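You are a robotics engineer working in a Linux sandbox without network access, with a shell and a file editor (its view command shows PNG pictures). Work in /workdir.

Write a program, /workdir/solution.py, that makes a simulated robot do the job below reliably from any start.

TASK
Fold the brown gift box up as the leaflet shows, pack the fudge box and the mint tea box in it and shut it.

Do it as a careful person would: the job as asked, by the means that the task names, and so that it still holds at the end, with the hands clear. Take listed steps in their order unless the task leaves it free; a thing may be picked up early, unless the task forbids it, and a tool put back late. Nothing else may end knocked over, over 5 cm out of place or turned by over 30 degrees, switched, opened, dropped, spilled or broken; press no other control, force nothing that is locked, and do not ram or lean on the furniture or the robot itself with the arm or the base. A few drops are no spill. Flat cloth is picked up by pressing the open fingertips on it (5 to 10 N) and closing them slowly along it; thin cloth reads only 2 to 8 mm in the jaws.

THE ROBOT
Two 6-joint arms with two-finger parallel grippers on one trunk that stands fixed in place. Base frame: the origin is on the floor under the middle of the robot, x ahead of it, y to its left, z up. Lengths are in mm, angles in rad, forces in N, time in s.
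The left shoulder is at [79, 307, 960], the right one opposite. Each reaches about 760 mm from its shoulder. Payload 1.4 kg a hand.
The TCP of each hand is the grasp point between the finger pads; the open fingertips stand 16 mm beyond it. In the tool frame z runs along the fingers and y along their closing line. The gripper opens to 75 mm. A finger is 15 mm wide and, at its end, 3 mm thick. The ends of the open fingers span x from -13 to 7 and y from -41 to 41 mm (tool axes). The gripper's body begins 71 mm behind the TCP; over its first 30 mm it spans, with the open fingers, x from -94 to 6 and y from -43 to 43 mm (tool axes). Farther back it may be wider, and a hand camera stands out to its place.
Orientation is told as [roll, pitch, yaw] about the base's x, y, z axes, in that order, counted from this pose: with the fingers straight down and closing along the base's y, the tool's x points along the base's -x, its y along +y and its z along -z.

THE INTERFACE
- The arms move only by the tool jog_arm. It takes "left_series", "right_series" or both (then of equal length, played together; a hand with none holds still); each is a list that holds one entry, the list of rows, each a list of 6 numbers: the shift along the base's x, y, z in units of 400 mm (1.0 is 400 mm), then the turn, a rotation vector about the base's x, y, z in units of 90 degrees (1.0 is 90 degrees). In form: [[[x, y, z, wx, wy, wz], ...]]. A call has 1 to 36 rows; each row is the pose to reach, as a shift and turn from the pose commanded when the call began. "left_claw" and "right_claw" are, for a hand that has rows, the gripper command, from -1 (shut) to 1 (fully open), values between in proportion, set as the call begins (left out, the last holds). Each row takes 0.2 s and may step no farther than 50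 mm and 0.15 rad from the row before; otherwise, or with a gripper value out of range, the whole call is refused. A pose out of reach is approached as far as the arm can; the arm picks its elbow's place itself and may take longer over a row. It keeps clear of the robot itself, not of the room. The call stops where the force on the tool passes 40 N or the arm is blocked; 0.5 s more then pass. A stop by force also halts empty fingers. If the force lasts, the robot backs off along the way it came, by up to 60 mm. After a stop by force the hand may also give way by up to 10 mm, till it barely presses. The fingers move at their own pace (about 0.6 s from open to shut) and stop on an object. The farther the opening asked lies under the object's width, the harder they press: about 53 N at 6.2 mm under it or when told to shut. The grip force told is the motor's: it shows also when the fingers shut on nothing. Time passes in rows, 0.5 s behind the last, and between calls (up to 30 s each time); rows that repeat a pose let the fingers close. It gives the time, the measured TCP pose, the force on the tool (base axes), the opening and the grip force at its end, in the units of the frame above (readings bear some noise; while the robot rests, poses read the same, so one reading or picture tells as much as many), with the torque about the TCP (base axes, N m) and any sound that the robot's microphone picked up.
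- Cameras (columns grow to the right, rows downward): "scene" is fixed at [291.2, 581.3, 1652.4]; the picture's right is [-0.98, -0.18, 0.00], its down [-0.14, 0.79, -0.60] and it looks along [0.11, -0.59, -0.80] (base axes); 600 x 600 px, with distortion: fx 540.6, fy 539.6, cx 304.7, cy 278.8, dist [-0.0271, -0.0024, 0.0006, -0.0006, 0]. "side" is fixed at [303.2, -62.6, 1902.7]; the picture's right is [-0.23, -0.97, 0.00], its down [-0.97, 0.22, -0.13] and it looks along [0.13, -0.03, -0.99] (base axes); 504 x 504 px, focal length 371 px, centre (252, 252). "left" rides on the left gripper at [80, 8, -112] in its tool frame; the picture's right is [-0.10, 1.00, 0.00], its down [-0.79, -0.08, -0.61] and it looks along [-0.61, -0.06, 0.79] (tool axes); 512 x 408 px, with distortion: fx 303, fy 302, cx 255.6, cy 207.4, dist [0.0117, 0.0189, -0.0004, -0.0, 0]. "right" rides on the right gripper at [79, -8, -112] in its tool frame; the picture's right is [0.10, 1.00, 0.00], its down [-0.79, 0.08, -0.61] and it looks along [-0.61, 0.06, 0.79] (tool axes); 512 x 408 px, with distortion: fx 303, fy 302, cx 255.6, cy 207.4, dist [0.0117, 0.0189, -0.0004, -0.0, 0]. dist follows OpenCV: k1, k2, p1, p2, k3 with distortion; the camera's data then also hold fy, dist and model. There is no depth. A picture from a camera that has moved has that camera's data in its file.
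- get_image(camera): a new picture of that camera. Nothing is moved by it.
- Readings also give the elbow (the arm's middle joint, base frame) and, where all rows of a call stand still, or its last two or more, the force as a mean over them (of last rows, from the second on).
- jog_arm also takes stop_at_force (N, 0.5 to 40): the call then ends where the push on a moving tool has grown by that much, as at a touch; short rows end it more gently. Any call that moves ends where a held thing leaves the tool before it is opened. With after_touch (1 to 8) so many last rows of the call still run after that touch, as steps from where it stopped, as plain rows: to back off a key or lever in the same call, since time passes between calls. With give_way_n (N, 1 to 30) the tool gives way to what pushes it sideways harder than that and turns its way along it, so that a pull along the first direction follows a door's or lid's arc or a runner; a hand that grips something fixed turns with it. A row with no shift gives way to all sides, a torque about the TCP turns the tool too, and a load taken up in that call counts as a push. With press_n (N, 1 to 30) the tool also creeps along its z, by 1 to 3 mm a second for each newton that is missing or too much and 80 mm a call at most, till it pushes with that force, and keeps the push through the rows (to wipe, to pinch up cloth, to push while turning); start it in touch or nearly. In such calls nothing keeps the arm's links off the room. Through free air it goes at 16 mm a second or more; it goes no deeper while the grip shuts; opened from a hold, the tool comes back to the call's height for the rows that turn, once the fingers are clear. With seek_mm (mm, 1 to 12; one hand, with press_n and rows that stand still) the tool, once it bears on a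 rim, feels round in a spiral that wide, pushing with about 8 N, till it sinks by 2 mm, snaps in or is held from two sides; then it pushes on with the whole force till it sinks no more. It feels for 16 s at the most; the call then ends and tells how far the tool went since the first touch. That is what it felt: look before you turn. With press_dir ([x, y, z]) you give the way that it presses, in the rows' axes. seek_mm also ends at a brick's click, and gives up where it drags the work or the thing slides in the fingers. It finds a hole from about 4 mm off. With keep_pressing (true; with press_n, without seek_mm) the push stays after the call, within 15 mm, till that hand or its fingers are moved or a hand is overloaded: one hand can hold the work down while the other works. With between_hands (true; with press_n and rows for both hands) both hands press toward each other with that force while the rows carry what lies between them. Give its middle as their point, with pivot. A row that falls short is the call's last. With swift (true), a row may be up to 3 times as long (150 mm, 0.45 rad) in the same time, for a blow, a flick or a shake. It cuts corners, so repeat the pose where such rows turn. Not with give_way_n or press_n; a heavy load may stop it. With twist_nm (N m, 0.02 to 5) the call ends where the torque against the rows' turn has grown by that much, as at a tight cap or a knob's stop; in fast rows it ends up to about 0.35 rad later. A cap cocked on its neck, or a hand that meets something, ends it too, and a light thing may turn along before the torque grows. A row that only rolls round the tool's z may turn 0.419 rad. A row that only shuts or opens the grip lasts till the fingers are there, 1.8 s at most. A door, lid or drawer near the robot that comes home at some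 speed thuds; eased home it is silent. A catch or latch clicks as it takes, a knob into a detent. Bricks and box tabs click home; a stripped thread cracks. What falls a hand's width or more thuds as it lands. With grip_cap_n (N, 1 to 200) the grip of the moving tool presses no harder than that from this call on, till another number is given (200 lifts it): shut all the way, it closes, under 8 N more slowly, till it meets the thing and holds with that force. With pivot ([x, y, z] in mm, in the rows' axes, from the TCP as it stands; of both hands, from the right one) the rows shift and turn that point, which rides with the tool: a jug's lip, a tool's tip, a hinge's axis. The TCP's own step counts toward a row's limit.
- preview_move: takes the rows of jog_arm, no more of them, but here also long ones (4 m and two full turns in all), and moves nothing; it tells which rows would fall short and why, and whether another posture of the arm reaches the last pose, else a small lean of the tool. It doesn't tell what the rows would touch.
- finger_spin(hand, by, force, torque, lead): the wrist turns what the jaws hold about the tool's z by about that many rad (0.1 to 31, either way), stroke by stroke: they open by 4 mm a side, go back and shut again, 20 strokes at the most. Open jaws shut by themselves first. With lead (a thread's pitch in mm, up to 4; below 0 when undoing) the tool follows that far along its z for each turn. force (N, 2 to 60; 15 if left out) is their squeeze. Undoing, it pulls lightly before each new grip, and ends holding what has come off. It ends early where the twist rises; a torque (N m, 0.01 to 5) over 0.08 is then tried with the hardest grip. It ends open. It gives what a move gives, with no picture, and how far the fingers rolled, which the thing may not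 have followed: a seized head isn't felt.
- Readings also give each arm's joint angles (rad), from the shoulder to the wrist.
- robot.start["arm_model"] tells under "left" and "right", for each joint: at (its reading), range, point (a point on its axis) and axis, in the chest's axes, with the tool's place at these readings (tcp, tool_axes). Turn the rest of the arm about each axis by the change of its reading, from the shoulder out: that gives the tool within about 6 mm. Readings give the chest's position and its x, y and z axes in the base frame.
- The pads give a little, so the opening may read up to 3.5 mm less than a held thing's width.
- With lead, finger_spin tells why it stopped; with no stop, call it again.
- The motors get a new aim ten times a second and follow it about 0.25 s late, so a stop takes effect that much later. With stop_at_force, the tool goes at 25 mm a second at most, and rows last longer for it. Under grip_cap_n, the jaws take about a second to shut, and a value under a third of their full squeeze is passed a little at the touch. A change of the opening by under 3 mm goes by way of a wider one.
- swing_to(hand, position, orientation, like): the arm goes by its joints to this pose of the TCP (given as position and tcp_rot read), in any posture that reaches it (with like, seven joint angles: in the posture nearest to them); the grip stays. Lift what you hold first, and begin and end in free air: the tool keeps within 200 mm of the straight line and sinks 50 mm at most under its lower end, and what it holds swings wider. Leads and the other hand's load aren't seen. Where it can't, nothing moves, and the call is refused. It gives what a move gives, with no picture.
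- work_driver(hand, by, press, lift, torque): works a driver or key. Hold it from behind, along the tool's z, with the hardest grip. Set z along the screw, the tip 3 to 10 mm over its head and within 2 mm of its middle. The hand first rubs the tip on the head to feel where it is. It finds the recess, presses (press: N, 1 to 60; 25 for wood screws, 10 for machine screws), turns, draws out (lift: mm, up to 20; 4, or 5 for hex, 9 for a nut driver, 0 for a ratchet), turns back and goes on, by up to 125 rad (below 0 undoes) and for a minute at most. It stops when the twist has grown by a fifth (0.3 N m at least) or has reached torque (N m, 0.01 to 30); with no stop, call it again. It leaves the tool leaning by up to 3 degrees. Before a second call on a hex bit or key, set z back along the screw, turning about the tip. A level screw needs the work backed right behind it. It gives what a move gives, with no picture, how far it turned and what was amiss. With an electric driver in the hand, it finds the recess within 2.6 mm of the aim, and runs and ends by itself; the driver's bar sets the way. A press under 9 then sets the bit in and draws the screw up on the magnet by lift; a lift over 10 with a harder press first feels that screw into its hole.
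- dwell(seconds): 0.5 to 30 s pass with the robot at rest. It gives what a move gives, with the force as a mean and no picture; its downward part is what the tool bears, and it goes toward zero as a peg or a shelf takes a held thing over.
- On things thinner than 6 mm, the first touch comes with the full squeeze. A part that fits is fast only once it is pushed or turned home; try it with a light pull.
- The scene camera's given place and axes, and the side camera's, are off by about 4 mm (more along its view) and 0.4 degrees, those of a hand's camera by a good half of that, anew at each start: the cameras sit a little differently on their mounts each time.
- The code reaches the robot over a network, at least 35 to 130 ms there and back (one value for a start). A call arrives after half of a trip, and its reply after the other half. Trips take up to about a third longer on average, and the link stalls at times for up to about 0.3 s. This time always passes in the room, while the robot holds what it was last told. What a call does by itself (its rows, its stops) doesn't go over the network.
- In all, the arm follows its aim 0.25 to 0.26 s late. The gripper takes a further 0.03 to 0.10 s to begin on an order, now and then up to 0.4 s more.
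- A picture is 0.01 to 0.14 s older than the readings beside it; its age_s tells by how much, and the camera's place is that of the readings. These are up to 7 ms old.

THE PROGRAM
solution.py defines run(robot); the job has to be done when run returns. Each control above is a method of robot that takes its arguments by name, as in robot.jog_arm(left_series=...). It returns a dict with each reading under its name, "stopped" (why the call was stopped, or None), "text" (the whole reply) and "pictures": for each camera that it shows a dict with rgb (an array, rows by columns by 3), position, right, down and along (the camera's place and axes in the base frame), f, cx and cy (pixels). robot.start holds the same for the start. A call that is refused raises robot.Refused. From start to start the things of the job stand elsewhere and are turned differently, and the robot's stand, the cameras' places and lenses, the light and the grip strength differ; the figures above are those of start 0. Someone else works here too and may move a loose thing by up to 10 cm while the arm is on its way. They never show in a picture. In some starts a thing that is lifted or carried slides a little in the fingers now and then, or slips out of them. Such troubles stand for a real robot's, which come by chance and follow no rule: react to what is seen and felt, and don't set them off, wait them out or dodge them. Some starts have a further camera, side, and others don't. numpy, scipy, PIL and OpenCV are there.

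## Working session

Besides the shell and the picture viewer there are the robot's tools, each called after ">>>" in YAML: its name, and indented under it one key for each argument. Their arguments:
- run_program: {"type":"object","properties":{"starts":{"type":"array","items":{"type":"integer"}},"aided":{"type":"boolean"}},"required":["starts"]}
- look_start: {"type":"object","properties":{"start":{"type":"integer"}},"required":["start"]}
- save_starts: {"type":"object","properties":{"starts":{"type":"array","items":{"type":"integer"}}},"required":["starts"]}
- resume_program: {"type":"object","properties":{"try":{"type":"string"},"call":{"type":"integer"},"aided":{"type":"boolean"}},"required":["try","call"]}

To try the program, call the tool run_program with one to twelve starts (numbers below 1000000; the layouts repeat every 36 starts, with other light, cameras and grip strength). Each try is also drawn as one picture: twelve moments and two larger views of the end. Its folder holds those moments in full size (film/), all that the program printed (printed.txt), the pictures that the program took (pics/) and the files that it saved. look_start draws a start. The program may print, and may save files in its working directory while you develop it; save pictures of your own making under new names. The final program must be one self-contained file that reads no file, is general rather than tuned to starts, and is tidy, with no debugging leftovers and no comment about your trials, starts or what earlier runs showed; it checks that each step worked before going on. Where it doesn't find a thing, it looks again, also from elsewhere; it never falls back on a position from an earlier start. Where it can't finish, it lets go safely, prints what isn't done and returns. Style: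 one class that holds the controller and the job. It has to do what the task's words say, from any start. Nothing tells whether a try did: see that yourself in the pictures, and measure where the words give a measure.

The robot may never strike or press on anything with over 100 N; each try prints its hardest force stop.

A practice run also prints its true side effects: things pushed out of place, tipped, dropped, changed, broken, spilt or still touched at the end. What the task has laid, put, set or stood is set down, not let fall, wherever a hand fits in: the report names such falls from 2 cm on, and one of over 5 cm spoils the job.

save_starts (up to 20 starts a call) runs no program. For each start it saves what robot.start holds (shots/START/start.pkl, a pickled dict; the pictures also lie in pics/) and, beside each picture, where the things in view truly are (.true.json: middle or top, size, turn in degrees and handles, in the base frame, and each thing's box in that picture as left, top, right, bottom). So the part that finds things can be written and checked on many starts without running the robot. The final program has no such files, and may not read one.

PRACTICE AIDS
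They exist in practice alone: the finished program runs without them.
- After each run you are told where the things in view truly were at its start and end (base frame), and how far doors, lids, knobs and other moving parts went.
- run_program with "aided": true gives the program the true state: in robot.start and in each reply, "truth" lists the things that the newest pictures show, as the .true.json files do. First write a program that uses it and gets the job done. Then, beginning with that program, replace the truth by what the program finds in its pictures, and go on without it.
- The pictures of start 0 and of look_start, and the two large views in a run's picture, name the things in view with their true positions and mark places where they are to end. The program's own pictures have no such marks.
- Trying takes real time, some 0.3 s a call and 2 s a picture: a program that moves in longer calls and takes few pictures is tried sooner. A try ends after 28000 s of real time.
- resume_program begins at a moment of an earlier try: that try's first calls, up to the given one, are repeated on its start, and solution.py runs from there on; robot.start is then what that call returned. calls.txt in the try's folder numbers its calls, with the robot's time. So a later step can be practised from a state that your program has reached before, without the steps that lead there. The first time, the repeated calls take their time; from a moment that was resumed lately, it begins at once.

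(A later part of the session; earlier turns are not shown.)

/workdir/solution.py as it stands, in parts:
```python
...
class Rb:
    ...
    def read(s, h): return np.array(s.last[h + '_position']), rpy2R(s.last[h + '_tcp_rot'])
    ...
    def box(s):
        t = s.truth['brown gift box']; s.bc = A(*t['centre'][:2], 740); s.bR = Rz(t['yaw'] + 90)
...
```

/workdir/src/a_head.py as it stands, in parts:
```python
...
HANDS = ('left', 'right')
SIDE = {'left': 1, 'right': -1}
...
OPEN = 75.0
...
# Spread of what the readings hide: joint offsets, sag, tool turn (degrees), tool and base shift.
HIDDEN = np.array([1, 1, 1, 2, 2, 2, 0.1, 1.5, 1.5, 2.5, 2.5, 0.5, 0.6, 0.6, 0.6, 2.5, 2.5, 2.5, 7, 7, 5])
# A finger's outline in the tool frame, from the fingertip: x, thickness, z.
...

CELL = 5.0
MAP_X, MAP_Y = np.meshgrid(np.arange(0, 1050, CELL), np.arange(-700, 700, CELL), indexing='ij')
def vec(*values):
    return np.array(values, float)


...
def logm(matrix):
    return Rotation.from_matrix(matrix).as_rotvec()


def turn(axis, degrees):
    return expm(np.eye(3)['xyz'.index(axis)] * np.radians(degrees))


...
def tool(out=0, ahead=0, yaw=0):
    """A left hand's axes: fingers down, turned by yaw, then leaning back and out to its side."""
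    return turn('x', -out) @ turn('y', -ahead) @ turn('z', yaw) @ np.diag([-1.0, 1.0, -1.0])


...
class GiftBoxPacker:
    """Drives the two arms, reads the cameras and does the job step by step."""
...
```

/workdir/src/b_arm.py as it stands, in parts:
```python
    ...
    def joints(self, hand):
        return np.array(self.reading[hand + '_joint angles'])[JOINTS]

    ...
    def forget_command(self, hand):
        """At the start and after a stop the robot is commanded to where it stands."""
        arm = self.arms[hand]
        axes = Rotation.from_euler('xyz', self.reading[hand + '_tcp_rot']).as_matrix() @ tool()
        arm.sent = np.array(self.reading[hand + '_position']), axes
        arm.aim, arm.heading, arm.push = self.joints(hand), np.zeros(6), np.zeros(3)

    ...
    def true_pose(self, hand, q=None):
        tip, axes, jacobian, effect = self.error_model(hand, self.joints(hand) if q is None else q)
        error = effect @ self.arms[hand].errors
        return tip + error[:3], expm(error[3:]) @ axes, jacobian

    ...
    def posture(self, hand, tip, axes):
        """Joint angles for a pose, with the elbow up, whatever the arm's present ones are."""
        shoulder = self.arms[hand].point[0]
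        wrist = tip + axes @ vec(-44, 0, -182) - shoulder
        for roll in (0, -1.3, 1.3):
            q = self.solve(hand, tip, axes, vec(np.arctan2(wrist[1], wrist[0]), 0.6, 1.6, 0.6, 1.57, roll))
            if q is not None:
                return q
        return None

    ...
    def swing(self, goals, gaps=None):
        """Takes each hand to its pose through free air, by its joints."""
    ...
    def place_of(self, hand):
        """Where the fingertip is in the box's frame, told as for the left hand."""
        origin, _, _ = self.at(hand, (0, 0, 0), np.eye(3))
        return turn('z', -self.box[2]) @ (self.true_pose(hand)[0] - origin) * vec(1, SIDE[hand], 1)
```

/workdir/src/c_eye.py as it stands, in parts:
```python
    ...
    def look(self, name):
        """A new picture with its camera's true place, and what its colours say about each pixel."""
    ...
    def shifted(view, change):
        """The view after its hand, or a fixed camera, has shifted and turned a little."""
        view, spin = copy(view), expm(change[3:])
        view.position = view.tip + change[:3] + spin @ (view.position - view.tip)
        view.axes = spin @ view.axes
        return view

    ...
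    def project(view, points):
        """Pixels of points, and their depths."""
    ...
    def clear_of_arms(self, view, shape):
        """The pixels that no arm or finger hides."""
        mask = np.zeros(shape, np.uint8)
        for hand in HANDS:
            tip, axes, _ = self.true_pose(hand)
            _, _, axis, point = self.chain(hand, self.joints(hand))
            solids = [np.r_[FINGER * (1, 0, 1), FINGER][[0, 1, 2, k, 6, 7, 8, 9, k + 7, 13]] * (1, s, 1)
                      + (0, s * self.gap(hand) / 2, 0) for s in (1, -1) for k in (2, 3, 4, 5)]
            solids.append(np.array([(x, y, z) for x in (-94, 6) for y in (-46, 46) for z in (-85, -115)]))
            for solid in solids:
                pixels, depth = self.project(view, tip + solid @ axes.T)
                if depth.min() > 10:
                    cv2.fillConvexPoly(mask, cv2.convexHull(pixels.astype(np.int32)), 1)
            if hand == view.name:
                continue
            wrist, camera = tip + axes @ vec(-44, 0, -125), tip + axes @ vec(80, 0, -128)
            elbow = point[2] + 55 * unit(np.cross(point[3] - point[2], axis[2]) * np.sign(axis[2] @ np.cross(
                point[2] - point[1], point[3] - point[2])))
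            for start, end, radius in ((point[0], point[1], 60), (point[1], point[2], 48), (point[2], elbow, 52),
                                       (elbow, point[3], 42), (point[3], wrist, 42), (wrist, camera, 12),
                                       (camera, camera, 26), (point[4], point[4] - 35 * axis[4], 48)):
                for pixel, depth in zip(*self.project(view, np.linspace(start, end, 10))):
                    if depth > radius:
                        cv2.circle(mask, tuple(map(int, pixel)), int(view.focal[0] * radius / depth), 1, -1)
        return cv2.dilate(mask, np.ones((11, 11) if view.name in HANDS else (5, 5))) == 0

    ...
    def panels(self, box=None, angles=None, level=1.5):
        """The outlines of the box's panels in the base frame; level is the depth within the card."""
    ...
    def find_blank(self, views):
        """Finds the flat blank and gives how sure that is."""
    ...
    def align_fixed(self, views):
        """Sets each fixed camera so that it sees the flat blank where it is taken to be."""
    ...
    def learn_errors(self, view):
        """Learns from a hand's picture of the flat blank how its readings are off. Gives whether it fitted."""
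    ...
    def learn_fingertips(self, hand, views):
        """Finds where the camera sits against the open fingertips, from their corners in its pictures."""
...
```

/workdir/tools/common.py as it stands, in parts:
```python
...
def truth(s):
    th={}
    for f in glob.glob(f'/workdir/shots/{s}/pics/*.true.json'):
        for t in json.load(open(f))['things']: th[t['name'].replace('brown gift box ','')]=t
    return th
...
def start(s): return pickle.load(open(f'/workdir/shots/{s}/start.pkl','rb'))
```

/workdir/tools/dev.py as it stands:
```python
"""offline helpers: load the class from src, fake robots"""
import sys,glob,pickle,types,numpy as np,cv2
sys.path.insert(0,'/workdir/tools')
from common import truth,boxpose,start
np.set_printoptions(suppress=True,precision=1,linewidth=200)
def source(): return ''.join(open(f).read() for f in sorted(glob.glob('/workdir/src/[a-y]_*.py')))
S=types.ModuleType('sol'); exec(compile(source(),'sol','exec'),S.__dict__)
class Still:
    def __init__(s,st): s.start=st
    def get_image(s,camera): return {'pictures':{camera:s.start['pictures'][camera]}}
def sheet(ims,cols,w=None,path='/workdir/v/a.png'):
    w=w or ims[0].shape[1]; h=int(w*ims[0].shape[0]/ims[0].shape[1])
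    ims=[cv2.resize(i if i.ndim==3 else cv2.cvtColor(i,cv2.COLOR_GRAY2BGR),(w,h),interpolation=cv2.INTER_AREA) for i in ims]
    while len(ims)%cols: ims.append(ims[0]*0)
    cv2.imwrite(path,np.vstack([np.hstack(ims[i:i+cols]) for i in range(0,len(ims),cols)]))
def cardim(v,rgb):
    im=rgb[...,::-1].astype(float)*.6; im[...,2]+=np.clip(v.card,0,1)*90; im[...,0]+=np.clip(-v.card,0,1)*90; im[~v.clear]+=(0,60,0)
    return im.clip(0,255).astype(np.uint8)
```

View /workdir/v/a.png

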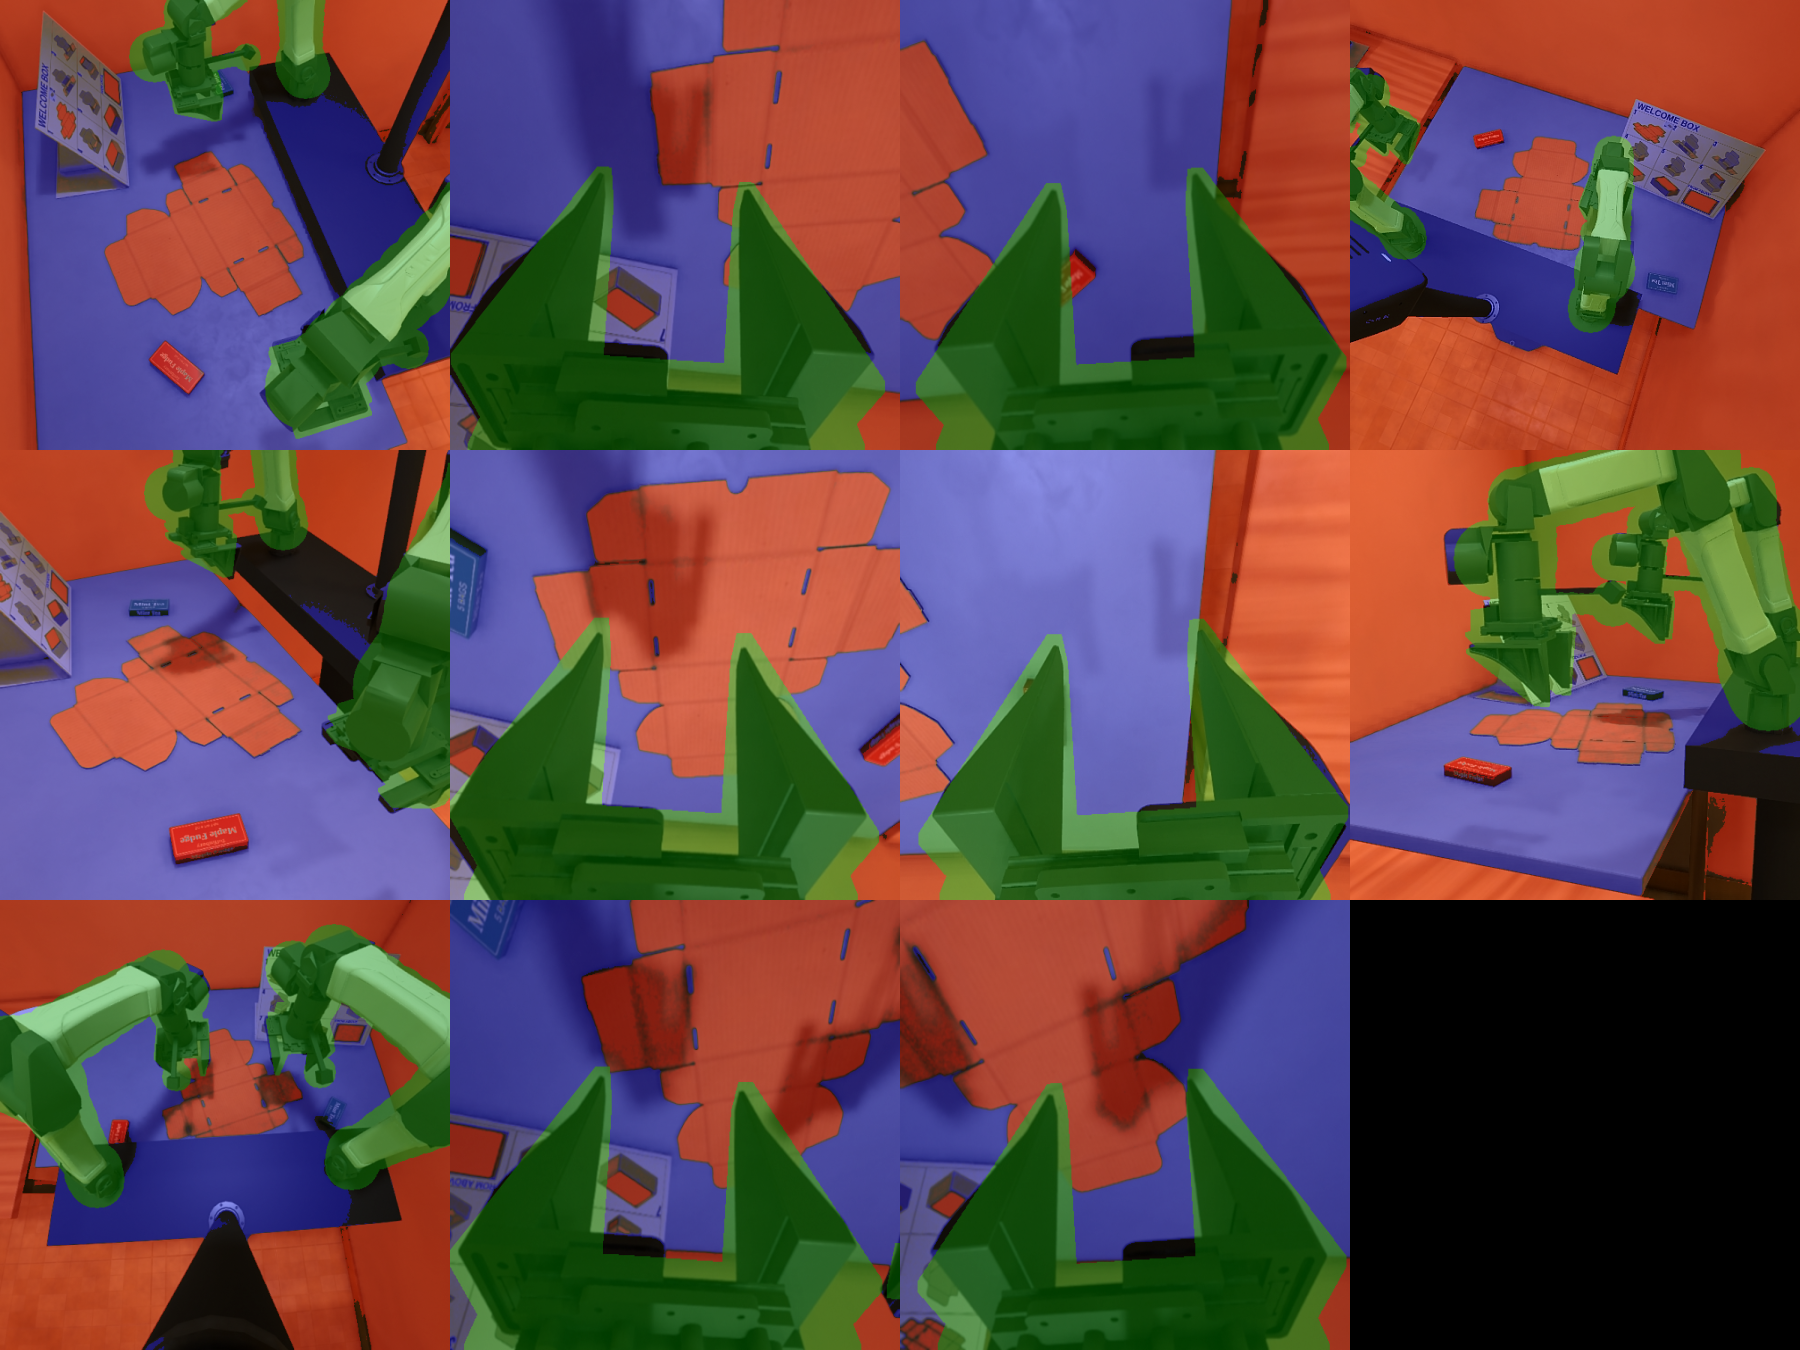

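```bash
cd /workdir/src; ls ../runs/010_start0/pics | head; python3 - <<'E'
import re
s=open('c_eye.py').read()
s=s.replace("""            for solid in solids:
                pixels, depth = self.project(view, tip + solid @ axes.T)
                if depth.min() > 10:
                    cv2.fillConvexPoly(mask, cv2.convexHull(pixels.astype(np.int32)), 1)
""","""            for solid in solids:
                cover(tip + solid @ axes.T)
""").replace("""        mask = np.zeros(shape, np.uint8)
        for hand in HANDS:
            tip, axes, _ = self.true_pose(hand)
""","""        mask = np.zeros(shape, np.uint8)

        def cover(solid):
            pixels, depth = self.project(view, solid)
            if (depth > 10).sum() > 2:
                cv2.fillConvexPoly(mask, cv2.convexHull(pixels[depth > 10].astype(np.int32)), 1)

        shoulder = self.arms['left'].point[0]
        cover(np.array([(x, y, shoulder[2] + z) for x in (-100, 25, 152) for y in range(-420, 421, 60) for z in (0, -42)]))
        for hand in HANDS:
            tip, axes, _ = self.true_pose(hand)
""").replace("that no arm or finger hides","that the robot's trunk, arms and fingers leave free")
open('c_eye.py','w').write(s)
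s=open('a_head.py').read()
s=s.replace("2.5, 2.5, 2.5, 7, 7, 5])","2.5, 2.5, 2.5, 10, 10, 5])")
s=s.replace("CELL = 5.0","""# Places of the left hand over the table (x, y, height, then out, ahead, yaw as in tool) for the first looks.
SURVEY = [(380, 280, 250, 0, 0, -90), (300, 330, 280, 25, 15, -30), (420, 160, 300, 0, 10, -70)]
CALIBRATION = [(300, 200, 230, 20, 10, 0), (300, 130, 130, 0, 25, 0), (340, 150, 130, 35, 0, 0),
               (330, 170, 150, 45, 20, 20), (390, 250, 120, 55, 10, 0), (370, 130, 150, 10, 10, 50),
               (430, 170, 140, 10, 10, -45), (380, 210, 110, 25, 0, -90), (400, 150, 170, 0, 0, -110),
               (320, 200, 190, 10, 0, -60)]

CELL = 5.0""")
open('a_head.py','w').write(s)
E
cat > d_prep.py <<'E'
    # ------------------------------------------------------------------ getting ready

    def hover(self, place, y=0.0):
        """Both hands, open, to this place of the left hand and to its mirror image."""
        self.swing({hand: self.at(hand, place[:3], tool(*place[3:]), box=(0, y, 0)) for hand in HANDS},
                   dict.fromkeys(HANDS, OPEN))

    def calibrate(self):
        """Finds the flat blank and learns from it where the cameras and the fingertips truly are."""
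        for place in SURVEY:
            self.hover(place)
            views = [self.look(name) for name in (*HANDS, *self.fixed)]
            if self.find_blank(views) < 0.55:
                continue
            self.align_fixed(views[2:])
            good = {hand: [] for hand in HANDS}
            for spot in [None] + CALIBRATION:
                if spot:
                    self.hover(spot, 0.6 * self.box[1])
                    views = [self.look(hand) for hand in HANDS]
                for view in views[:2]:
                    if self.learn_errors(view):
                        good[view.name].append(view)
            for hand in HANDS:
                self.learn_fingertips(hand, good[hand])
            self.hover(place)
            views = [self.look(name) for name in (*HANDS, *self.fixed)]
            return

E
cat > ../tools/devtail.py <<'E'

# ======== development harness
import pickle, base64, traceback, zlib
np.set_printoptions(suppress=True, precision=1, linewidth=200)
class Tap:
    def __init__(s, robot, n=0):
        s.r = robot; s.start = robot.start; s.n = n; s.log = []; s.truth = {}; s.note(robot.start); s.job = None
    def note(s, rep):
        for t in rep.get('truth') or []: s.truth[t['name'].replace('brown gift box ', '')] = t
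    def __getattr__(s, name):
        def call(**kw):
            rep = getattr(s.r, name)(**kw); s.n += 1; s.note(rep)
            slim = dict(rep); slim['pictures'] = {k: {a: b for a, b in p.items() if a != 'rgb'} for k, p in (rep.get('pictures') or {}).items()}
            s.log.append((s.n, name, kw, slim, s.job.state() if name == 'get_image' else None))
            if name != 'get_image':
                extra = [l for l in rep['text'].split('\n') if l.strip() and not any(k in l for k in ('time_s', '_position', 'tcp_rot', 'ft_force', '_moment', 'finger_gap', 'gripper_force', 'joint angles', '_elbow', 'joints allow', 'chest ', 'stops so far', 'mean'))]
                if extra: print(f'   #{s.n} NOTE', str(extra)[:300])
            return rep
        return call
def short(n): return ''.join(w[0].upper() if w in HANDS else w[:2] for w in n.split())
class Dev(GiftBoxPacker):
    marks = {}
    def state(s): return pickle.dumps({k: v for k, v in s.__dict__.items() if k not in ('robot', 'reading', 'views')} | {'reading': {k: v for k, v in s.reading.items() if k not in ('pictures', 'truth', 'arm_model')}})
    def mark(s, name):
        s.marks[name] = (s.robot.n, s.state(), dict(s.robot.truth)); print(f'== {name} call {s.robot.n} t={s.reading["time_s"]:.0f}', s.true())
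    def true(s):
        T = s.robot.truth; b = T.get('brown gift box')
        return ' '.join(f"{short(n)}={t['now']:.0f}" for n, t in sorted(T.items()) if 'now' in t and abs(t['now']) > 1.5) + (f" box{[int(x) for x in b['centre']]}{b['yaw'] + 90:.0f}/{b['tilt']}" if b else '')
    def say(s, tag='', hands=HANDS):
        out = []
        for h in hands:
            tip, R, _ = s.true_pose(h); t2, R2, _ = s.true_pose(h, s.arms[h].aim); m = turn('z', -s.box[2]) * vec(1, SIDE[h], 1)[:, None]
            out.append(f"{h[0].upper()}{s.place_of(h).round().astype(int)} e{(m @ (tip - t2)).round().astype(int)} a{np.degrees(np.linalg.norm(logm(R @ R2.T))):.0f} F{(m @ s.reading[h + '_ft_force']).round().astype(int)} g{s.gap(h):.1f}")
        print(f'#{s.robot.n}', tag, ' '.join(out), '|', s.true())
    def snap(s, *names):
        for n in names: s.robot.get_image(camera=n) if n in HANDS or n in s.fixed else None
def run(robot):
    if RESUME:
        n, st, T = pickle.loads(zlib.decompress(base64.b64decode(RESUME)))
        g = Dev.__new__(Dev); g.__dict__.update(pickle.loads(st)); g.robot = Tap(robot, n); g.robot.truth = T | g.robot.truth
    else:
        g = Dev(Tap(robot))
    g.robot.job = g
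    try: experiment(g)
    except Exception: print(traceback.format_exc()[-700:]); g.say('died')
    finally:
        pickle.dump(dict(log=g.robot.log, marks=g.marks, end=g.state()), open('log.pkl', 'wb'))
E
cat > ../tools/build.py <<'E'
"""build.py EXPERIMENT [RUN_DIR_PREFIX MARK] -> solution.py (dev)"""
import sys,glob,pickle,zlib,base64
src=''.join(open(f).read() for f in sorted(glob.glob('/workdir/src/[a-y]_*.py')))
res=None
if len(sys.argv)>2:
    d=sorted(glob.glob(f'/workdir/runs/{sys.argv[2]}*'))[0]
    m=pickle.load(open(d+'/log.pkl','rb'))['marks'][sys.argv[3]]
    res=base64.b64encode(zlib.compress(pickle.dumps(m))).decode(); print('resume',d.split('/')[-1],'call',m[0])
out=src+open('/workdir/tools/devtail.py').read()+f'\nRESUME = {res!r}\n'+open(f'/workdir/exp/{sys.argv[1]}.py').read()
compile(out,'s','exec'); open('/workdir/solution.py','w').write(out)
E
cat > ../exp/c1.py <<'E'
def experiment(g):
    inner = g.learn_errors
    def learn(view):
        e0 = g.true_pose(view.name); ok = inner(view); e1 = g.true_pose(view.name)
        res[view.name].append(f'{np.linalg.norm(e1[0] - e0[0]):.1f}' if ok else 'X'); return ok
    res = {h: [] for h in HANDS}
    Dev.learn_errors = lambda s, v: learn(v)
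    g.calibrate()
    for h in HANDS: print(h, ' '.join(res[h]), g.arms[h].camera_shift)
    g.mark('cal')
E
cat >> ../tools/dev.py <<'E'
class Dry:
    """a robot that goes exactly where the program aims"""
    def __init__(s,st): s.start=st; s.job=None; s.rows=0
    def jog_arm(s,**kw):
        g=s.job; r=dict(g.reading); r['stopped']=None; r['text']=''; s.rows+=len(kw['left_series'][0])+2.5
        for h in S.HANDS:
            q=np.zeros(7); q[S.JOINTS]=g.arms[h].aim; r[h+'_joint angles']=q
            if h+'_claw' in kw: r[h+'_finger_gap']=(kw[h+'_claw']+1)*37.5
        return r
def dry(s=0):
    r=Dry(start(s)); g=S.GiftBoxPacker(r); r.job=g; return g
E
cd ../tools; python3 - <<'E'
from dev import *
for y in (-90,0,100):
  g=dry(0)
  for p in S.SURVEY+S.CALIBRATION:
    try: g.hover(p,y); 
    except RuntimeError as e: print(y,p,e)
    if y==0: print(p,np.degrees(g.joints('left')).round())
print(g.robot.rows*.2)
E
python3 build.py c1
```

```text
000_left.json
000_left.png
000_right.json
000_right.png
000_scene.json
000_scene.png
000_side.json
000_side.png
017_left.json
017_left.png
-90 (300, 330, 280, 25, 15, -30) the right arm cannot reach [ 300. -420. 1020.]
-90 (420, 160, 300, 0, 10, -70) the left arm cannot reach [ 420.   70. 1040.]
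(380, 280, 250, 0, 0, -90) [ 11.  12.  85.  83.  90. -79.]
(300, 330, 280, 25, 15, -30) [-21.  -6.  99.  81.  62. -46.]
0 (420, 160, 300, 0, 10, -70) the left arm cannot reach [ 420.  160. 1040.]
(420, 160, 300, 0, 10, -70) [-21.  -6.  99.  81.  62. -46.]
(300, 200, 230, 20, 10, 0) [  8.  -8. 112.  62.  72.  12.]
(300, 130, 130, 0, 25, 0) [ 40.  -3. 130.  33. 106.  37.]
(340, 150, 130, 35, 0, 0) [  8.  17. 115.  43.  55.  10.]
(330, 170, 150, 45, 20, 20) [ -3.  -2. 141.  16.  47.  36.]
(390, 250, 120, 55, 10, 0) [-17.  32. 107.  48.  35. -15.]
(370, 130, 150, 10, 10, 50) [ 19.  11. 112.  45.  84.  70.]
(430, 170, 140, 10, 10, -45) [ 19.  24.  93.  50.  84. -24.]
(380, 210, 110, 25, 0, -90) [  9.  15. 113.  47.  65. -80.]
(400, 150, 170, 0, 0, -110) [ 30.  24.  88.  68.  90. -80.]
(320, 200, 190, 10, 0, -60) [ 21.   6. 105.  65.  81. -39.]
100 (300, 330, 280, 25, 15, -30) the left arm cannot reach [ 300.  430. 1020.]
100 (420, 160, 300, 0, 10, -70) the right arm cannot reach [ 420.  -60. 1040.]
33.9
```

```bash
cd /workdir/src; python3 - <<'E'
s=open('b_arm.py').read()
s=s.replace("""        shoulder = self.arms[hand].point[0]
        wrist = tip + axes @ vec(-44, 0, -182) - shoulder
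""","""        arm = self.arms[hand]
        wrist = tip + axes @ vec(-44, 0, -182) - arm.point[0]
        bearing = np.arctan2(wrist[1], wrist[0]) * np.sign(arm.axis[0, 2])
""").replace("vec(np.arctan2(wrist[1], wrist[0]), 0.6","vec(bearing, 0.6")
open('b_arm.py','w').write(s)
s=open('a_head.py').read()
s=s.replace("[(380, 280, 250, 0, 0, -90), (300, 330, 280, 25, 15, -30), (420, 160, 300, 0, 10, -70)]","[(380, 280, 240, 0, 4, -90), (300, 300, 260, 25, 25, -30), (420, 160, 260, 10, 18, -70)]")
open('a_head.py','w').write(s)
E
cd ../tools; python3 - <<'E'
from dev import *
for y in (-90,0,100):
  g=dry(0)
  for p in S.SURVEY+S.CALIBRATION:
    try: g.hover(p,y); 
    except RuntimeError as e: print(y,p,e)
E
python3 build.py c1
```

```text
(no output)
```

>>> run_program:
  starts: [3,5,14,28]
  aided: true

```text
start 3: the program ran to its end; ended at 44 s after 40 calls; force stops 0; side effects: none; picture: runs/011_start3/film.png
truly, at the start (base frame, mm): brown gift box middle [298.0, 146.0, 741.0], turned -105.0 degrees; fudge box middle [479.0, 410.0, 750.0], turned -79.0 degrees; brown gift box inside top [302.0, 145.0, 743.0], turned -105.0 degrees; mint tea box middle [450.0, -286.0, 750.0], turned 29.0 degrees; brown gift box left inner wall middle [352.0, 346.0, 741.0], turned to 0.0 degrees (shut 90.0, open 0.0); brown gift box left wall top middle [343.0, 312.0, 741.0], turned to 0.0 degrees (shut 90.0, open 0.0); brown gift box left front ear middle [240.0, 295.0, 741.0], turned to -0.0 degrees (shut 90.0, open 0.0); brown gift box left outer wall middle [334.0, 277.0, 741.0], turned to 0.0 degrees (shut 90.0, open 0.0); brown gift box right inner wall middle [244.0, -54.0, 741.0], turned to 0.0 degrees (shut 90.0, open 0.0); box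 leaflet middle [673.0, -223.0, 873.0], turned -90.0 degrees; brown gift box right wall top middle [253.0, -20.0, 741.0], turned to 0.0 degrees (shut 90.0, open 0.0); brown gift box left back ear middle [424.0, 245.0, 741.0], turned to 0.0 degrees (shut 90.0, open 0.0); brown gift box right back ear middle [356.0, -3.0, 741.0], turned to 0.0 degrees (shut 90.0, open 0.0)
truly, at the end (base frame, mm): brown gift box middle [298.0, 146.0, 741.0], turned -105.0 degrees; fudge box middle [479.0, 410.0, 750.0], turned -79.0 degrees; brown gift box inside top [302.0, 145.0, 743.0], turned -105.0 degrees; mint tea box middle [450.0, -286.0, 750.0], turned 29.0 degrees; brown gift box left wall top middle [343.0, 312.0, 741.0], turned to 0.0 degrees (shut 90.0, open 0.0); brown gift box left outer wall middle [334.0, 277.0, 741.0], turned to 0.0 degrees (shut 90.0, open 0.0); brown gift box left back ear middle [424.0, 245.0, 741.0], turned to 0.0 degrees (shut 90.0, open 0.0); brown gift box left inner wall middle [352.0, 346.0, 741.0], turned to 0.0 degrees (shut 90.0, open 0.0); brown gift box left front ear middle [240.0, 295.0, 741.0], turned to -0.0 degrees (shut 90.0, open 0.0); brown gift box left lid wing middle [514.0, 208.0, 741.0], turned to 0.0 degrees (shut 90.0, open 0.0); brown gift box back wall middle [391.0, 121.0, 741.0], turned to -0.0 degrees (shut 90.0, open 0.0); box leaflet middle [673.0, -223.0, 873.0], turned -90.0 degrees; brown gift box front wall middle [205.0, 171.0, 741.0], turned to 0.0 degrees (shut 90.0, open 0.0); brown gift box lid middle [483.0, 96.0, 741.0], turned to -0.0 degrees (shut 90.0, open 0.0); brown gift box right inner wall middle [244.0, -54.0, 741.0], turned to 0.0 degrees (shut 90.0, open 0.0); brown gift box right lid wing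 middle [454.0, -17.0, 741.0], turned to 0.0 degrees (shut 90.0, open 0.0)
truly, parts that move: brown gift box left inner wall turns from 90 (shut) to 0 (open) degrees: 0 at the start, 0 to 0 on the way, 0 at the end; brown gift box left wall top turns from 90 (shut) to 0 (open) degrees: 0 at the start, 0 to 0 on the way, 0 at the end; brown gift box left front ear turns from 90 (shut) to 0 (open) degrees: -0 at the start, -0 to -0 on the way, -0 at the end; brown gift box left outer wall turns from 90 (shut) to 0 (open) degrees: 0 at the start, 0 to 0 on the way, 0 at the end; brown gift box right inner wall turns from 90 (shut) to 0 (open) degrees: 0 at the start, 0 to 0 on the way, 0 at the end; brown gift box right wall top turns from 90 (shut) to 0 (open) degrees: 0 at the start, 0 to 0 on the way, 0 at the end; brown gift box left back ear turns from 90 (shut) to 0 (open) degrees: 0 at the start, 0 to 0 on the way, 0 at the end; brown gift box right back ear turns from 90 (shut) to 0 (open) degrees: 0 at the start, 0 to 0 on the way, 0 at the end
left 11.9 3.1 0.6 1.8 0.4 0.6 0.5 0.5 0.4 0.5 0.2 [ 0.7 -2.1 -2.4]
right 12.9 2.8 2.3 1.5 1.4 1.0 0.7 1.6 0.8 0.5 0.1 [ 0.3  1.4 -0.2]
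== cal call 40 t=44  box[298, 146, 741]-15/0

start 5: the program ran to its end; ended at 43 s after 40 calls; force stops 0; side effects: none; picture: runs/011_start5/film.png
truly, at the start (base frame, mm): brown gift box middle [458.0, -34.0, 741.0], turned -117.0 degrees; fudge box middle [693.0, 220.0, 750.0], turned -70.0 degrees; brown gift box inside top [462.0, -36.0, 743.0], turned -117.0 degrees; mint tea box middle [481.0, -359.0, 750.0], turned -134.0 degrees; brown gift box right inner wall middle [365.0, -219.0, 741.0], turned to 0.0 degrees (shut 90.0, open 0.0); brown gift box right wall top middle [381.0, -187.0, 741.0], turned to 0.0 degrees (shut 90.0, open 0.0); brown gift box left front ear middle [431.0, 124.0, 741.0], turned to -0.0 degrees (shut 90.0, open 0.0); brown gift box right outer wall middle [397.0, -155.0, 741.0], turned to 0.0 degrees (shut 90.0, open 0.0)
truly, at the end (base frame, mm): brown gift box middle [458.0, -34.0, 741.0], turned -117.0 degrees; fudge box middle [693.0, 220.0, 750.0], turned -70.0 degrees; brown gift box inside top [462.0, -36.0, 743.0], turned -117.0 degrees; mint tea box middle [481.0, -359.0, 750.0], turned -134.0 degrees; brown gift box right inner wall middle [365.0, -219.0, 741.0], turned to 0.0 degrees (shut 90.0, open 0.0); brown gift box right wall top middle [381.0, -187.0, 741.0], turned to 0.0 degrees (shut 90.0, open 0.0); brown gift box right outer wall middle [397.0, -155.0, 741.0], turned to 0.0 degrees (shut 90.0, open 0.0); brown gift box right back ear middle [485.0, -192.0, 741.0], turned to 0.0 degrees (shut 90.0, open 0.0); brown gift box left front ear middle [431.0, 124.0, 741.0], turned to -0.0 degrees (shut 90.0, open 0.0); brown gift box right front ear middle [315.0,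 -106.0, 741.0], turned to -0.0 degrees (shut 90.0, open 0.0); brown gift box right lid wing middle [578.0, -225.0, 741.0], turned to 0.0 degrees (shut 90.0, open 0.0); brown gift box left inner wall middle [552.0, 151.0, 741.0], turned to 0.0 degrees (shut 90.0, open 0.0); brown gift box left wall top middle [536.0, 119.0, 741.0], turned to 0.0 degrees (shut 90.0, open 0.0); brown gift box left outer wall middle [520.0, 87.0, 741.0], turned to 0.0 degrees (shut 90.0, open 0.0); brown gift box back wall middle [545.0, -78.0, 741.0], turned to -0.0 degrees (shut 90.0, open 0.0); brown gift box front wall middle [372.0, 9.0, 741.0], turned to 0.0 degrees (shut 90.0, open 0.0)
truly, parts that move: brown gift box right inner wall turns from 90 (shut) to 0 (open) degrees: 0 at the start, 0 to 0 on the way, 0 at the end; brown gift box right wall top turns from 90 (shut) to 0 (open) degrees: 0 at the start, 0 to 0 on the way, 0 at the end; brown gift box left front ear turns from 90 (shut) to 0 (open) degrees: -0 at the start, -0 to -0 on the way, -0 at the end; brown gift box right outer wall turns from 90 (shut) to 0 (open) degrees: 0 at the start, 0 to 0 on the way, 0 at the end; brown gift box right back ear turns from 90 (shut) to 0 (open) degrees: 0 at the start, 0 to 0 on the way, 0 at the end; brown gift box right front ear turns from 90 (shut) to 0 (open) degrees: -0 at the start, -0 to -0 on the way, -0 at the end; brown gift box right lid wing turns from 90 (shut) to 0 (open) degrees: 0 at the start, 0 to 0 on the way, 0 at the end; brown gift box left inner wall turns from 90 (shut) to 0 (open) degrees: 0 at the start, 0 to 0 on the way, 0 at the end
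left 8.8 5.5 3.5 1.3 1.0 2.1 1.0 0.3 0.2 0.9 0.2 [ 2.8  0.5 -3.3]
right 10.3 6.6 1.0 0.8 1.1 0.1 0.4 0.2 0.7 0.6 0.1 [ 2.5 -3.7 -4. ]
== cal call 40 t=43  box[458, -34, 741]-27/0

start 14: the program ran to its end; ended at 45 s after 40 calls; force stops 0; side effects: none; picture: runs/011_start14/film.png
truly, at the start (base frame, mm): brown gift box middle [305.0, -44.0, 741.0], turned -75.0 degrees; fudge box middle [209.0, 333.0, 750.0], turned -4.0 degrees; brown gift box inside top [309.0, -43.0, 743.0], turned -75.0 degrees; mint tea box middle [247.0, -374.0, 750.0], turned 145.0 degrees; brown gift box left outer wall middle [268.0, 87.0, 741.0], turned to 0.0 degrees (shut 90.0, open 0.0); brown gift box left back ear middle [362.0, 105.0, 741.0], turned to 0.0 degrees (shut 90.0, open 0.0); brown gift box left wall top middle [259.0, 122.0, 741.0], turned to 0.0 degrees (shut 90.0, open 0.0); brown gift box left inner wall middle [249.0, 156.0, 741.0], turned to 0.0 degrees (shut 90.0, open 0.0); brown gift box back wall middle [398.0, -18.0, 741.0], turned to -0.0 degrees (shut 90.0, open 0.0); brown gift box left front ear middle [179.0, 55.0, 741.0], turned to -0.0 degrees (shut 90.0, open 0.0); brown gift box left lid wing middle [459.0, 119.0, 741.0], turned to 0.0 degrees (shut 90.0, open 0.0); brown gift box right front ear middle [247.0, -193.0, 741.0], turned to -0.0 degrees (shut 90.0, open 0.0); brown gift box right outer wall middle [341.0, -175.0, 741.0], turned to 0.0 degrees (shut 90.0, open 0.0); brown gift box right wall top middle [351.0, -210.0, 741.0], turned to 0.0 degrees (shut 90.0, open 0.0); brown gift box front wall middle [212.0, -70.0, 741.0], turned to 0.0 degrees (shut 90.0, open 0.0); brown gift box lid middle [489.0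, 7.0, 741.0], turned to -0.0 degrees (shut 90.0, open 0.0)
truly, at the end (base frame, mm): brown gift box middle [305.0, -44.0, 741.0], turned -75.0 degrees; fudge box middle [209.0, 333.0, 750.0], turned -4.0 degrees; brown gift box inside top [309.0, -43.0, 743.0], turned -75.0 degrees; mint tea box middle [247.0, -374.0, 750.0], turned 145.0 degrees; brown gift box right inner wall middle [360.0, -244.0, 741.0], turned to 0.0 degrees (shut 90.0, open 0.0); brown gift box right wall top middle [351.0, -210.0, 741.0], turned to 0.0 degrees (shut 90.0, open 0.0); brown gift box right outer wall middle [341.0, -175.0, 741.0], turned to 0.0 degrees (shut 90.0, open 0.0); brown gift box right back ear middle [431.0, -143.0, 741.0], turned to 0.0 degrees (shut 90.0, open 0.0); brown gift box right front ear middle [247.0, -193.0, 741.0], turned to -0.0 degrees (shut 90.0, open 0.0); brown gift box left back ear middle [362.0, 105.0, 741.0], turned to 0.0 degrees (shut 90.0, open 0.0); box leaflet middle [629.0, -363.0, 873.0], turned -96.0 degrees; brown gift box left lid wing middle [459.0, 119.0, 741.0], turned to 0.0 degrees (shut 90.0, open 0.0); brown gift box left inner wall middle [249.0, 156.0, 741.0], turned to 0.0 degrees (shut 90.0, open 0.0); brown gift box left wall top middle [259.0, 122.0, 741.0], turned to 0.0 degrees (shut 90.0, open 0.0); brown gift box left outer wall middle [268.0, 87.0, 741.0], turned to 0.0 degrees (shut 90.0, open 0.0); brown gift box right lid wing middle [521.0, -105.0, 741.0], turned to 0.0 degrees (shut 90.0, open 0.0)
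truly, parts that move: brown gift box left outer wall turns from 90 (shut) to 0 (open) degrees: 0 at the start, 0 to 0 on the way, 0 at the end; brown gift box left back ear turns from 90 (shut) to 0 (open) degrees: 0 at the start, 0 to 0 on the way, 0 at the end; brown gift box left wall top turns from 90 (shut) to 0 (open) degrees: 0 at the start, 0 to 0 on the way, 0 at the end; brown gift box left inner wall turns from 90 (shut) to 0 (open) degrees: 0 at the start, 0 to 0 on the way, 0 at the end; brown gift box back wall turns from 90 (shut) to 0 (open) degrees: -0 at the start, -0 to -0 on the way, -0 at the end; brown gift box left front ear turns from 90 (shut) to 0 (open) degrees: -0 at the start, -0 to -0 on the way, -0 at the end; brown gift box left lid wing turns from 90 (shut) to 0 (open) degrees: 0 at the start, 0 to 0 on the way, 0 at the end; brown gift box right front ear turns from 90 (shut) to 0 (open) degrees: -0 at the start, -0 to -0 on the way, -0 at the end
   #1 NOTE ['head pan, tilt: [-0.065, 1.213]']
   #6 NOTE ['head pan, tilt: [-0.065, 1.213]']
   #9 NOTE ['head pan, tilt: [-0.065, 1.213]']
   #12 NOTE ['head pan, tilt: [-0.065, 1.213]']
   #15 NOTE ['head pan, tilt: [-0.065, 1.213]']
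   #18 NOTE ['head pan, tilt: [-0.065, 1.213]']
   #21 NOTE ['head pan, tilt: [-0.065, 1.213]']
   #24 NOTE ['head pan, tilt: [-0.065, 1.213]']
   #27 NOTE ['head pan, tilt: [-0.065, 1.213]']
   #30 NOTE ['head pan, tilt: [-0.065, 1.213]']
   #33 NOTE ['head pan, tilt: [-0.065, 1.213]']
   #36 NOTE ['head pan, tilt: [-0.065, 1.213]']
left 8.1 7.3 4.5 1.0 1.0 1.1 0.3 0.8 0.5 0.3 0.2 [ 1.5  3.6 -2. ]
right 8.2 1.5 1.5 0.7 0.8 0.4 0.7 0.8 0.3 0.6 0.2 [ 0.4  1.8 -3.4]
== cal call 40 t=45  box[305, -44, 741]15/0

start 28: the program ran to its end; ended at 45 s after 40 calls; force stops 0; side effects: none; picture: runs/011_start28/film.png
truly, at the start (base frame, mm): brown gift box middle [356.0, 68.0, 741.0], turned -175.0 degrees; fudge box middle [451.0, 451.0, 750.0], turned 36.0 degrees; brown gift box inside top [356.0, 64.0, 743.0], turned -175.0 degrees; mint tea box middle [250.0, -340.0, 750.0], turned -45.0 degrees; brown gift box front wall middle [347.0, 164.0, 741.0], turned to 0.0 degrees (shut 90.0, open 0.0); brown gift box right front ear middle [219.0, 151.0, 741.0], turned to -0.0 degrees (shut 90.0, open 0.0); brown gift box right lid wing middle [258.0, -134.0, 741.0], turned to 0.0 degrees (shut 90.0, open 0.0); brown gift box left front ear middle [475.0, 175.0, 741.0], turned to -0.0 degrees (shut 90.0, open 0.0); brown gift box right back ear middle [237.0, -39.0, 741.0], turned to 0.0 degrees (shut 90.0, open 0.0); brown gift box lid middle [374.0, -122.0, 741.0], turned to 0.0 degrees (shut 90.0, open 0.0); brown gift box back wall middle [365.0, -28.0, 741.0], turned to -0.0 degrees (shut 90.0, open 0.0); brown gift box right outer wall middle [221.0, 55.0, 741.0], turned to -0.0 degrees (shut 90.0, open 0.0); brown gift box left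 outer wall middle [491.0, 81.0, 741.0], turned to 0.0 degrees (shut 90.0, open 0.0); brown gift box right wall top middle [185.0, 52.0, 741.0], turned to 0.0 degrees (shut 90.0, open 0.0); brown gift box tuck flap middle [383.0, -213.0, 741.0], turned to -0.0 degrees (shut 90.0, open 0.0); brown gift box left wall top middle [527.0, 84.0, 741.0], turned to 0.0 degrees (shut 90.0, open 0.0)
truly, at the end (base frame, mm): brown gift box middle [356.0, 68.0, 741.0], turned -175.0 degrees; fudge box middle [451.0, 451.0, 750.0], turned 36.0 degrees; brown gift box inside top [356.0, 64.0, 743.0], turned -175.0 degrees; mint tea box middle [250.0, -340.0, 750.0], turned -45.0 degrees; brown gift box tuck flap middle [383.0, -213.0, 741.0], turned to -0.0 degrees (shut 90.0, open 0.0); brown gift box front wall middle [347.0, 164.0, 741.0], turned to 0.0 degrees (shut 90.0, open 0.0); brown gift box left front ear middle [475.0, 175.0, 741.0], turned to -0.0 degrees (shut 90.0, open 0.0); brown gift box lid middle [374.0, -122.0, 741.0], turned to 0.0 degrees (shut 90.0, open 0.0); box leaflet middle [633.0, -211.0, 873.0], turned -98.0 degrees; brown gift box right lid wing middle [258.0, -134.0, 741.0], turned to 0.0 degrees (shut 90.0, open 0.0); brown gift box left lid wing middle [490.0, -112.0, 741.0], turned to 0.0 degrees (shut 90.0, open 0.0); brown gift box right front ear middle [219.0, 151.0, 741.0], turned to -0.0 degrees (shut 90.0, open 0.0); brown gift box left outer wall middle [491.0, 81.0, 741.0], turned to 0.0 degrees (shut 90.0, open 0.0); brown gift box left wall top middle [527.0, 84.0, 741.0], turned to 0.0 degrees (shut 90.0, open 0.0); brown gift box back wall middle [365.0, -28.0, 741.0], turned to -0.0 degrees (shut 90.0, open 0.0); brown gift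 box left inner wall middle [562.0, 88.0, 741.0], turned to 0.0 degrees (shut 90.0, open 0.0)
truly, parts that move: brown gift box front wall turns from 90 (shut) to 0 (open) degrees: 0 at the start, 0 to 0 on the way, 0 at the end; brown gift box right front ear turns from 90 (shut) to 0 (open) degrees: -0 at the start, -0 to -0 on the way, -0 at the end; brown gift box right lid wing turns from 90 (shut) to 0 (open) degrees: 0 at the start, 0 to 0 on the way, 0 at the end; brown gift box left front ear turns from 90 (shut) to 0 (open) degrees: -0 at the start, -0 to -0 on the way, -0 at the end; brown gift box right back ear turns from 90 (shut) to 0 (open) degrees: 0 at the start, 0 to 0 on the way, 0 at the end; brown gift box lid turns from 90 (shut) to 0 (open) degrees: 0 at the start, 0 to 0 on the way, 0 at the end; brown gift box back wall turns from 90 (shut) to 0 (open) degrees: -0 at the start, -0 to -0 on the way, -0 at the end; brown gift box right outer wall turns from 90 (shut) to 0 (open) degrees: -0 at the start, -0 to -0 on the way, -0 at the end
left 7.7 3.2 4.8 0.8 1.1 0.4 0.7 0.5 0.6 0.3 0.3 [ 4.8  0.4 -3.9]
right 39.4 16.0 7.7 3.6 10.6 2.4 5.0 3.2 4.5 2.8 0.7 [-1.5 -1.3  0.4]
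== cal call 40 t=45  box[356, 68, 741]-85/0
```

```bash
cd /workdir/tools; sed -i "s/'stops so far', 'mean'))/'stops so far', 'mean', 'head pan'))/" devtail.py; ls ../runs/011_start28/pics | grep png | tr '\n' ' '; cat >> dev.py <<'E'
def rundir(p): return sorted(glob.glob(f'/workdir/runs/{p}*'))[0]
def loadlog(p):
    d=rundir(p); L=pickle.load(open(d+'/log.pkl','rb'))
    fs=sorted((f for f in glob.glob(d+'/pics/*.png') if '/000_' not in f),key=lambda f:int(f.split('/')[-1].split('_')[0]))
    ent=[e for e in L['log'] if e[1]=='get_image']; fs=fs[len(fs)-len(ent):]
    for e,f in zip(ent,fs):
        assert e[2]['camera'] in f.split('/')[-1]; e[3]['file']=f
    return L
def withrgb(e):
    rep=dict(e[3]); n=e[2]['camera']; rep['pictures']={n:dict(rep['pictures'][n],rgb=cv2.imread(rep['file'])[...,::-1].copy())}; return rep
class Replay:
    def __init__(s,p):
        s.L=loadlog(p); s.i=0; s.start=start(int(rundir(p).split('start')[-1].split('_')[0])); s.rgb={}
    def __getattr__(s,name):
        def call(**kw):
            e=s.L['log'][s.i]; s.i+=1; assert e[1]==name,(e[1],name)
            if name!='get_image': return e[3]
            rep=withrgb(e); s.rgb[kw['camera']]=rep['pictures'][kw['camera']]['rgb']; return rep
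        return call
def revive(state,rep=None):
    g=S.GiftBoxPacker.__new__(S.GiftBoxPacker); g.__dict__.update(pickle.loads(state))
    if rep: g.robot=types.SimpleNamespace(get_image=lambda camera:rep)
    return g
def viewof(e):
    rep=withrgb(e); g=revive(e[4],rep); v=g.look(e[2]['camera']); v.rgb=rep['pictures'][v.name]['rgb']; v.n=e[0]; return g,v
def overlay(g,v,polys,im=None,col=(255,255,0)):
    im=v.rgb[...,::-1].copy() if im is None else im
    for P in polys:
        q,d=g.project(v,P)
        if d.min()>10: cv2.polylines(im,[np.round(q*8).astype(np.int32)],True,col,1,cv2.LINE_AA,3)
    return im
E
cat > t2.py <<'E'
from dev import *
r=Replay(sys.argv[1]); g=S.GiftBoxPacker(r); ims=[]
le=g.learn_errors; mt=g.match; last={}
def match(*a,**k):
    o=mt(*a,**k); last['o']=o; return o
g.match=match
def learn(v):
    ok=le(v); v.rgb=r.rgb[v.name]
    if v.name==sys.argv[2]:
        print(ok,last['o'][0][:3],np.degrees(last['o'][0][3:]),round(last['o'][2],2))
        im=overlay(g,v,g.panels(level=3),cardim(v,v.rgb),(0,255,255)); ims.append(overlay(g,g.shifted(v,last['o'][0]),g.panels(level=3),im))
    return ok
g.learn_errors=learn; g.calibrate(); print(g.tones); sheet(ims[:8],4,450)
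E
python3 t2.py 011_start28 right
```

```text
000_left.png 000_right.png 000_scene.png 000_side.png 003_left.png 004_right.png 005_scene.png 006_side.png 009_left.png 010_right.png 012_left.png 013_right.png 016_left.png 017_right.png 019_left.png 020_right.png 023_left.png 024_right.png 026_left.png 027_right.png 030_left.png 031_right.png 033_left.png 034_right.png 037_left.png 038_right.png 040_left.png 041_right.png 044_left.png 045_right.png 046_scene.png 047_side.png True [-43.  -16.  -13.8] [ 2.2 -0.8 -2.6] 0.65
True [27.6  0.1 -3.7] [-2.7  5.3  2.3] 0.9
True [11.5  0.5  2.5] [-0.7  0.9  1.2] 0.86
True [ 3.7  5.5 -4.6] [-1.   2.   0.4] 0.85
True [ -0.1   6.7 -12.1] [ 0.6  0.7 -0.3] 0.87
True [-1.5  0.9 -2.9] [0.1 1.7 0.7] 0.88
True [ 6.1 -3.3 -5. ] [ 0.5 -0.2  0.1] 0.84
True [ 7.9  3.1 -1.1] [-0.5  1.2  0. ] 0.81
True [0.8 6.  1.1] [-2.   0.9  0.2] 0.75
True [4.8 6.1 2.3] [-0.5 -0.6  0.1] 0.83
True [ 2.5  1.3 -1. ] [-0.6  0.3  0.8] 0.74
{'left': [np.float32(0.09064579), np.float32(4.9566813), np.float32(-0.011805296)], 'right': [np.float32(0.11377907), np.float32(5.010618), np.float32(-0.03638196)], 'scene': [np.float32(0.19096518), np.float32(4.9802117), np.float32(-0.08102965)], 'side': [np.float32(0.17162204), np.float32(4.849925), np.float32(-0.06453872)]}
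```

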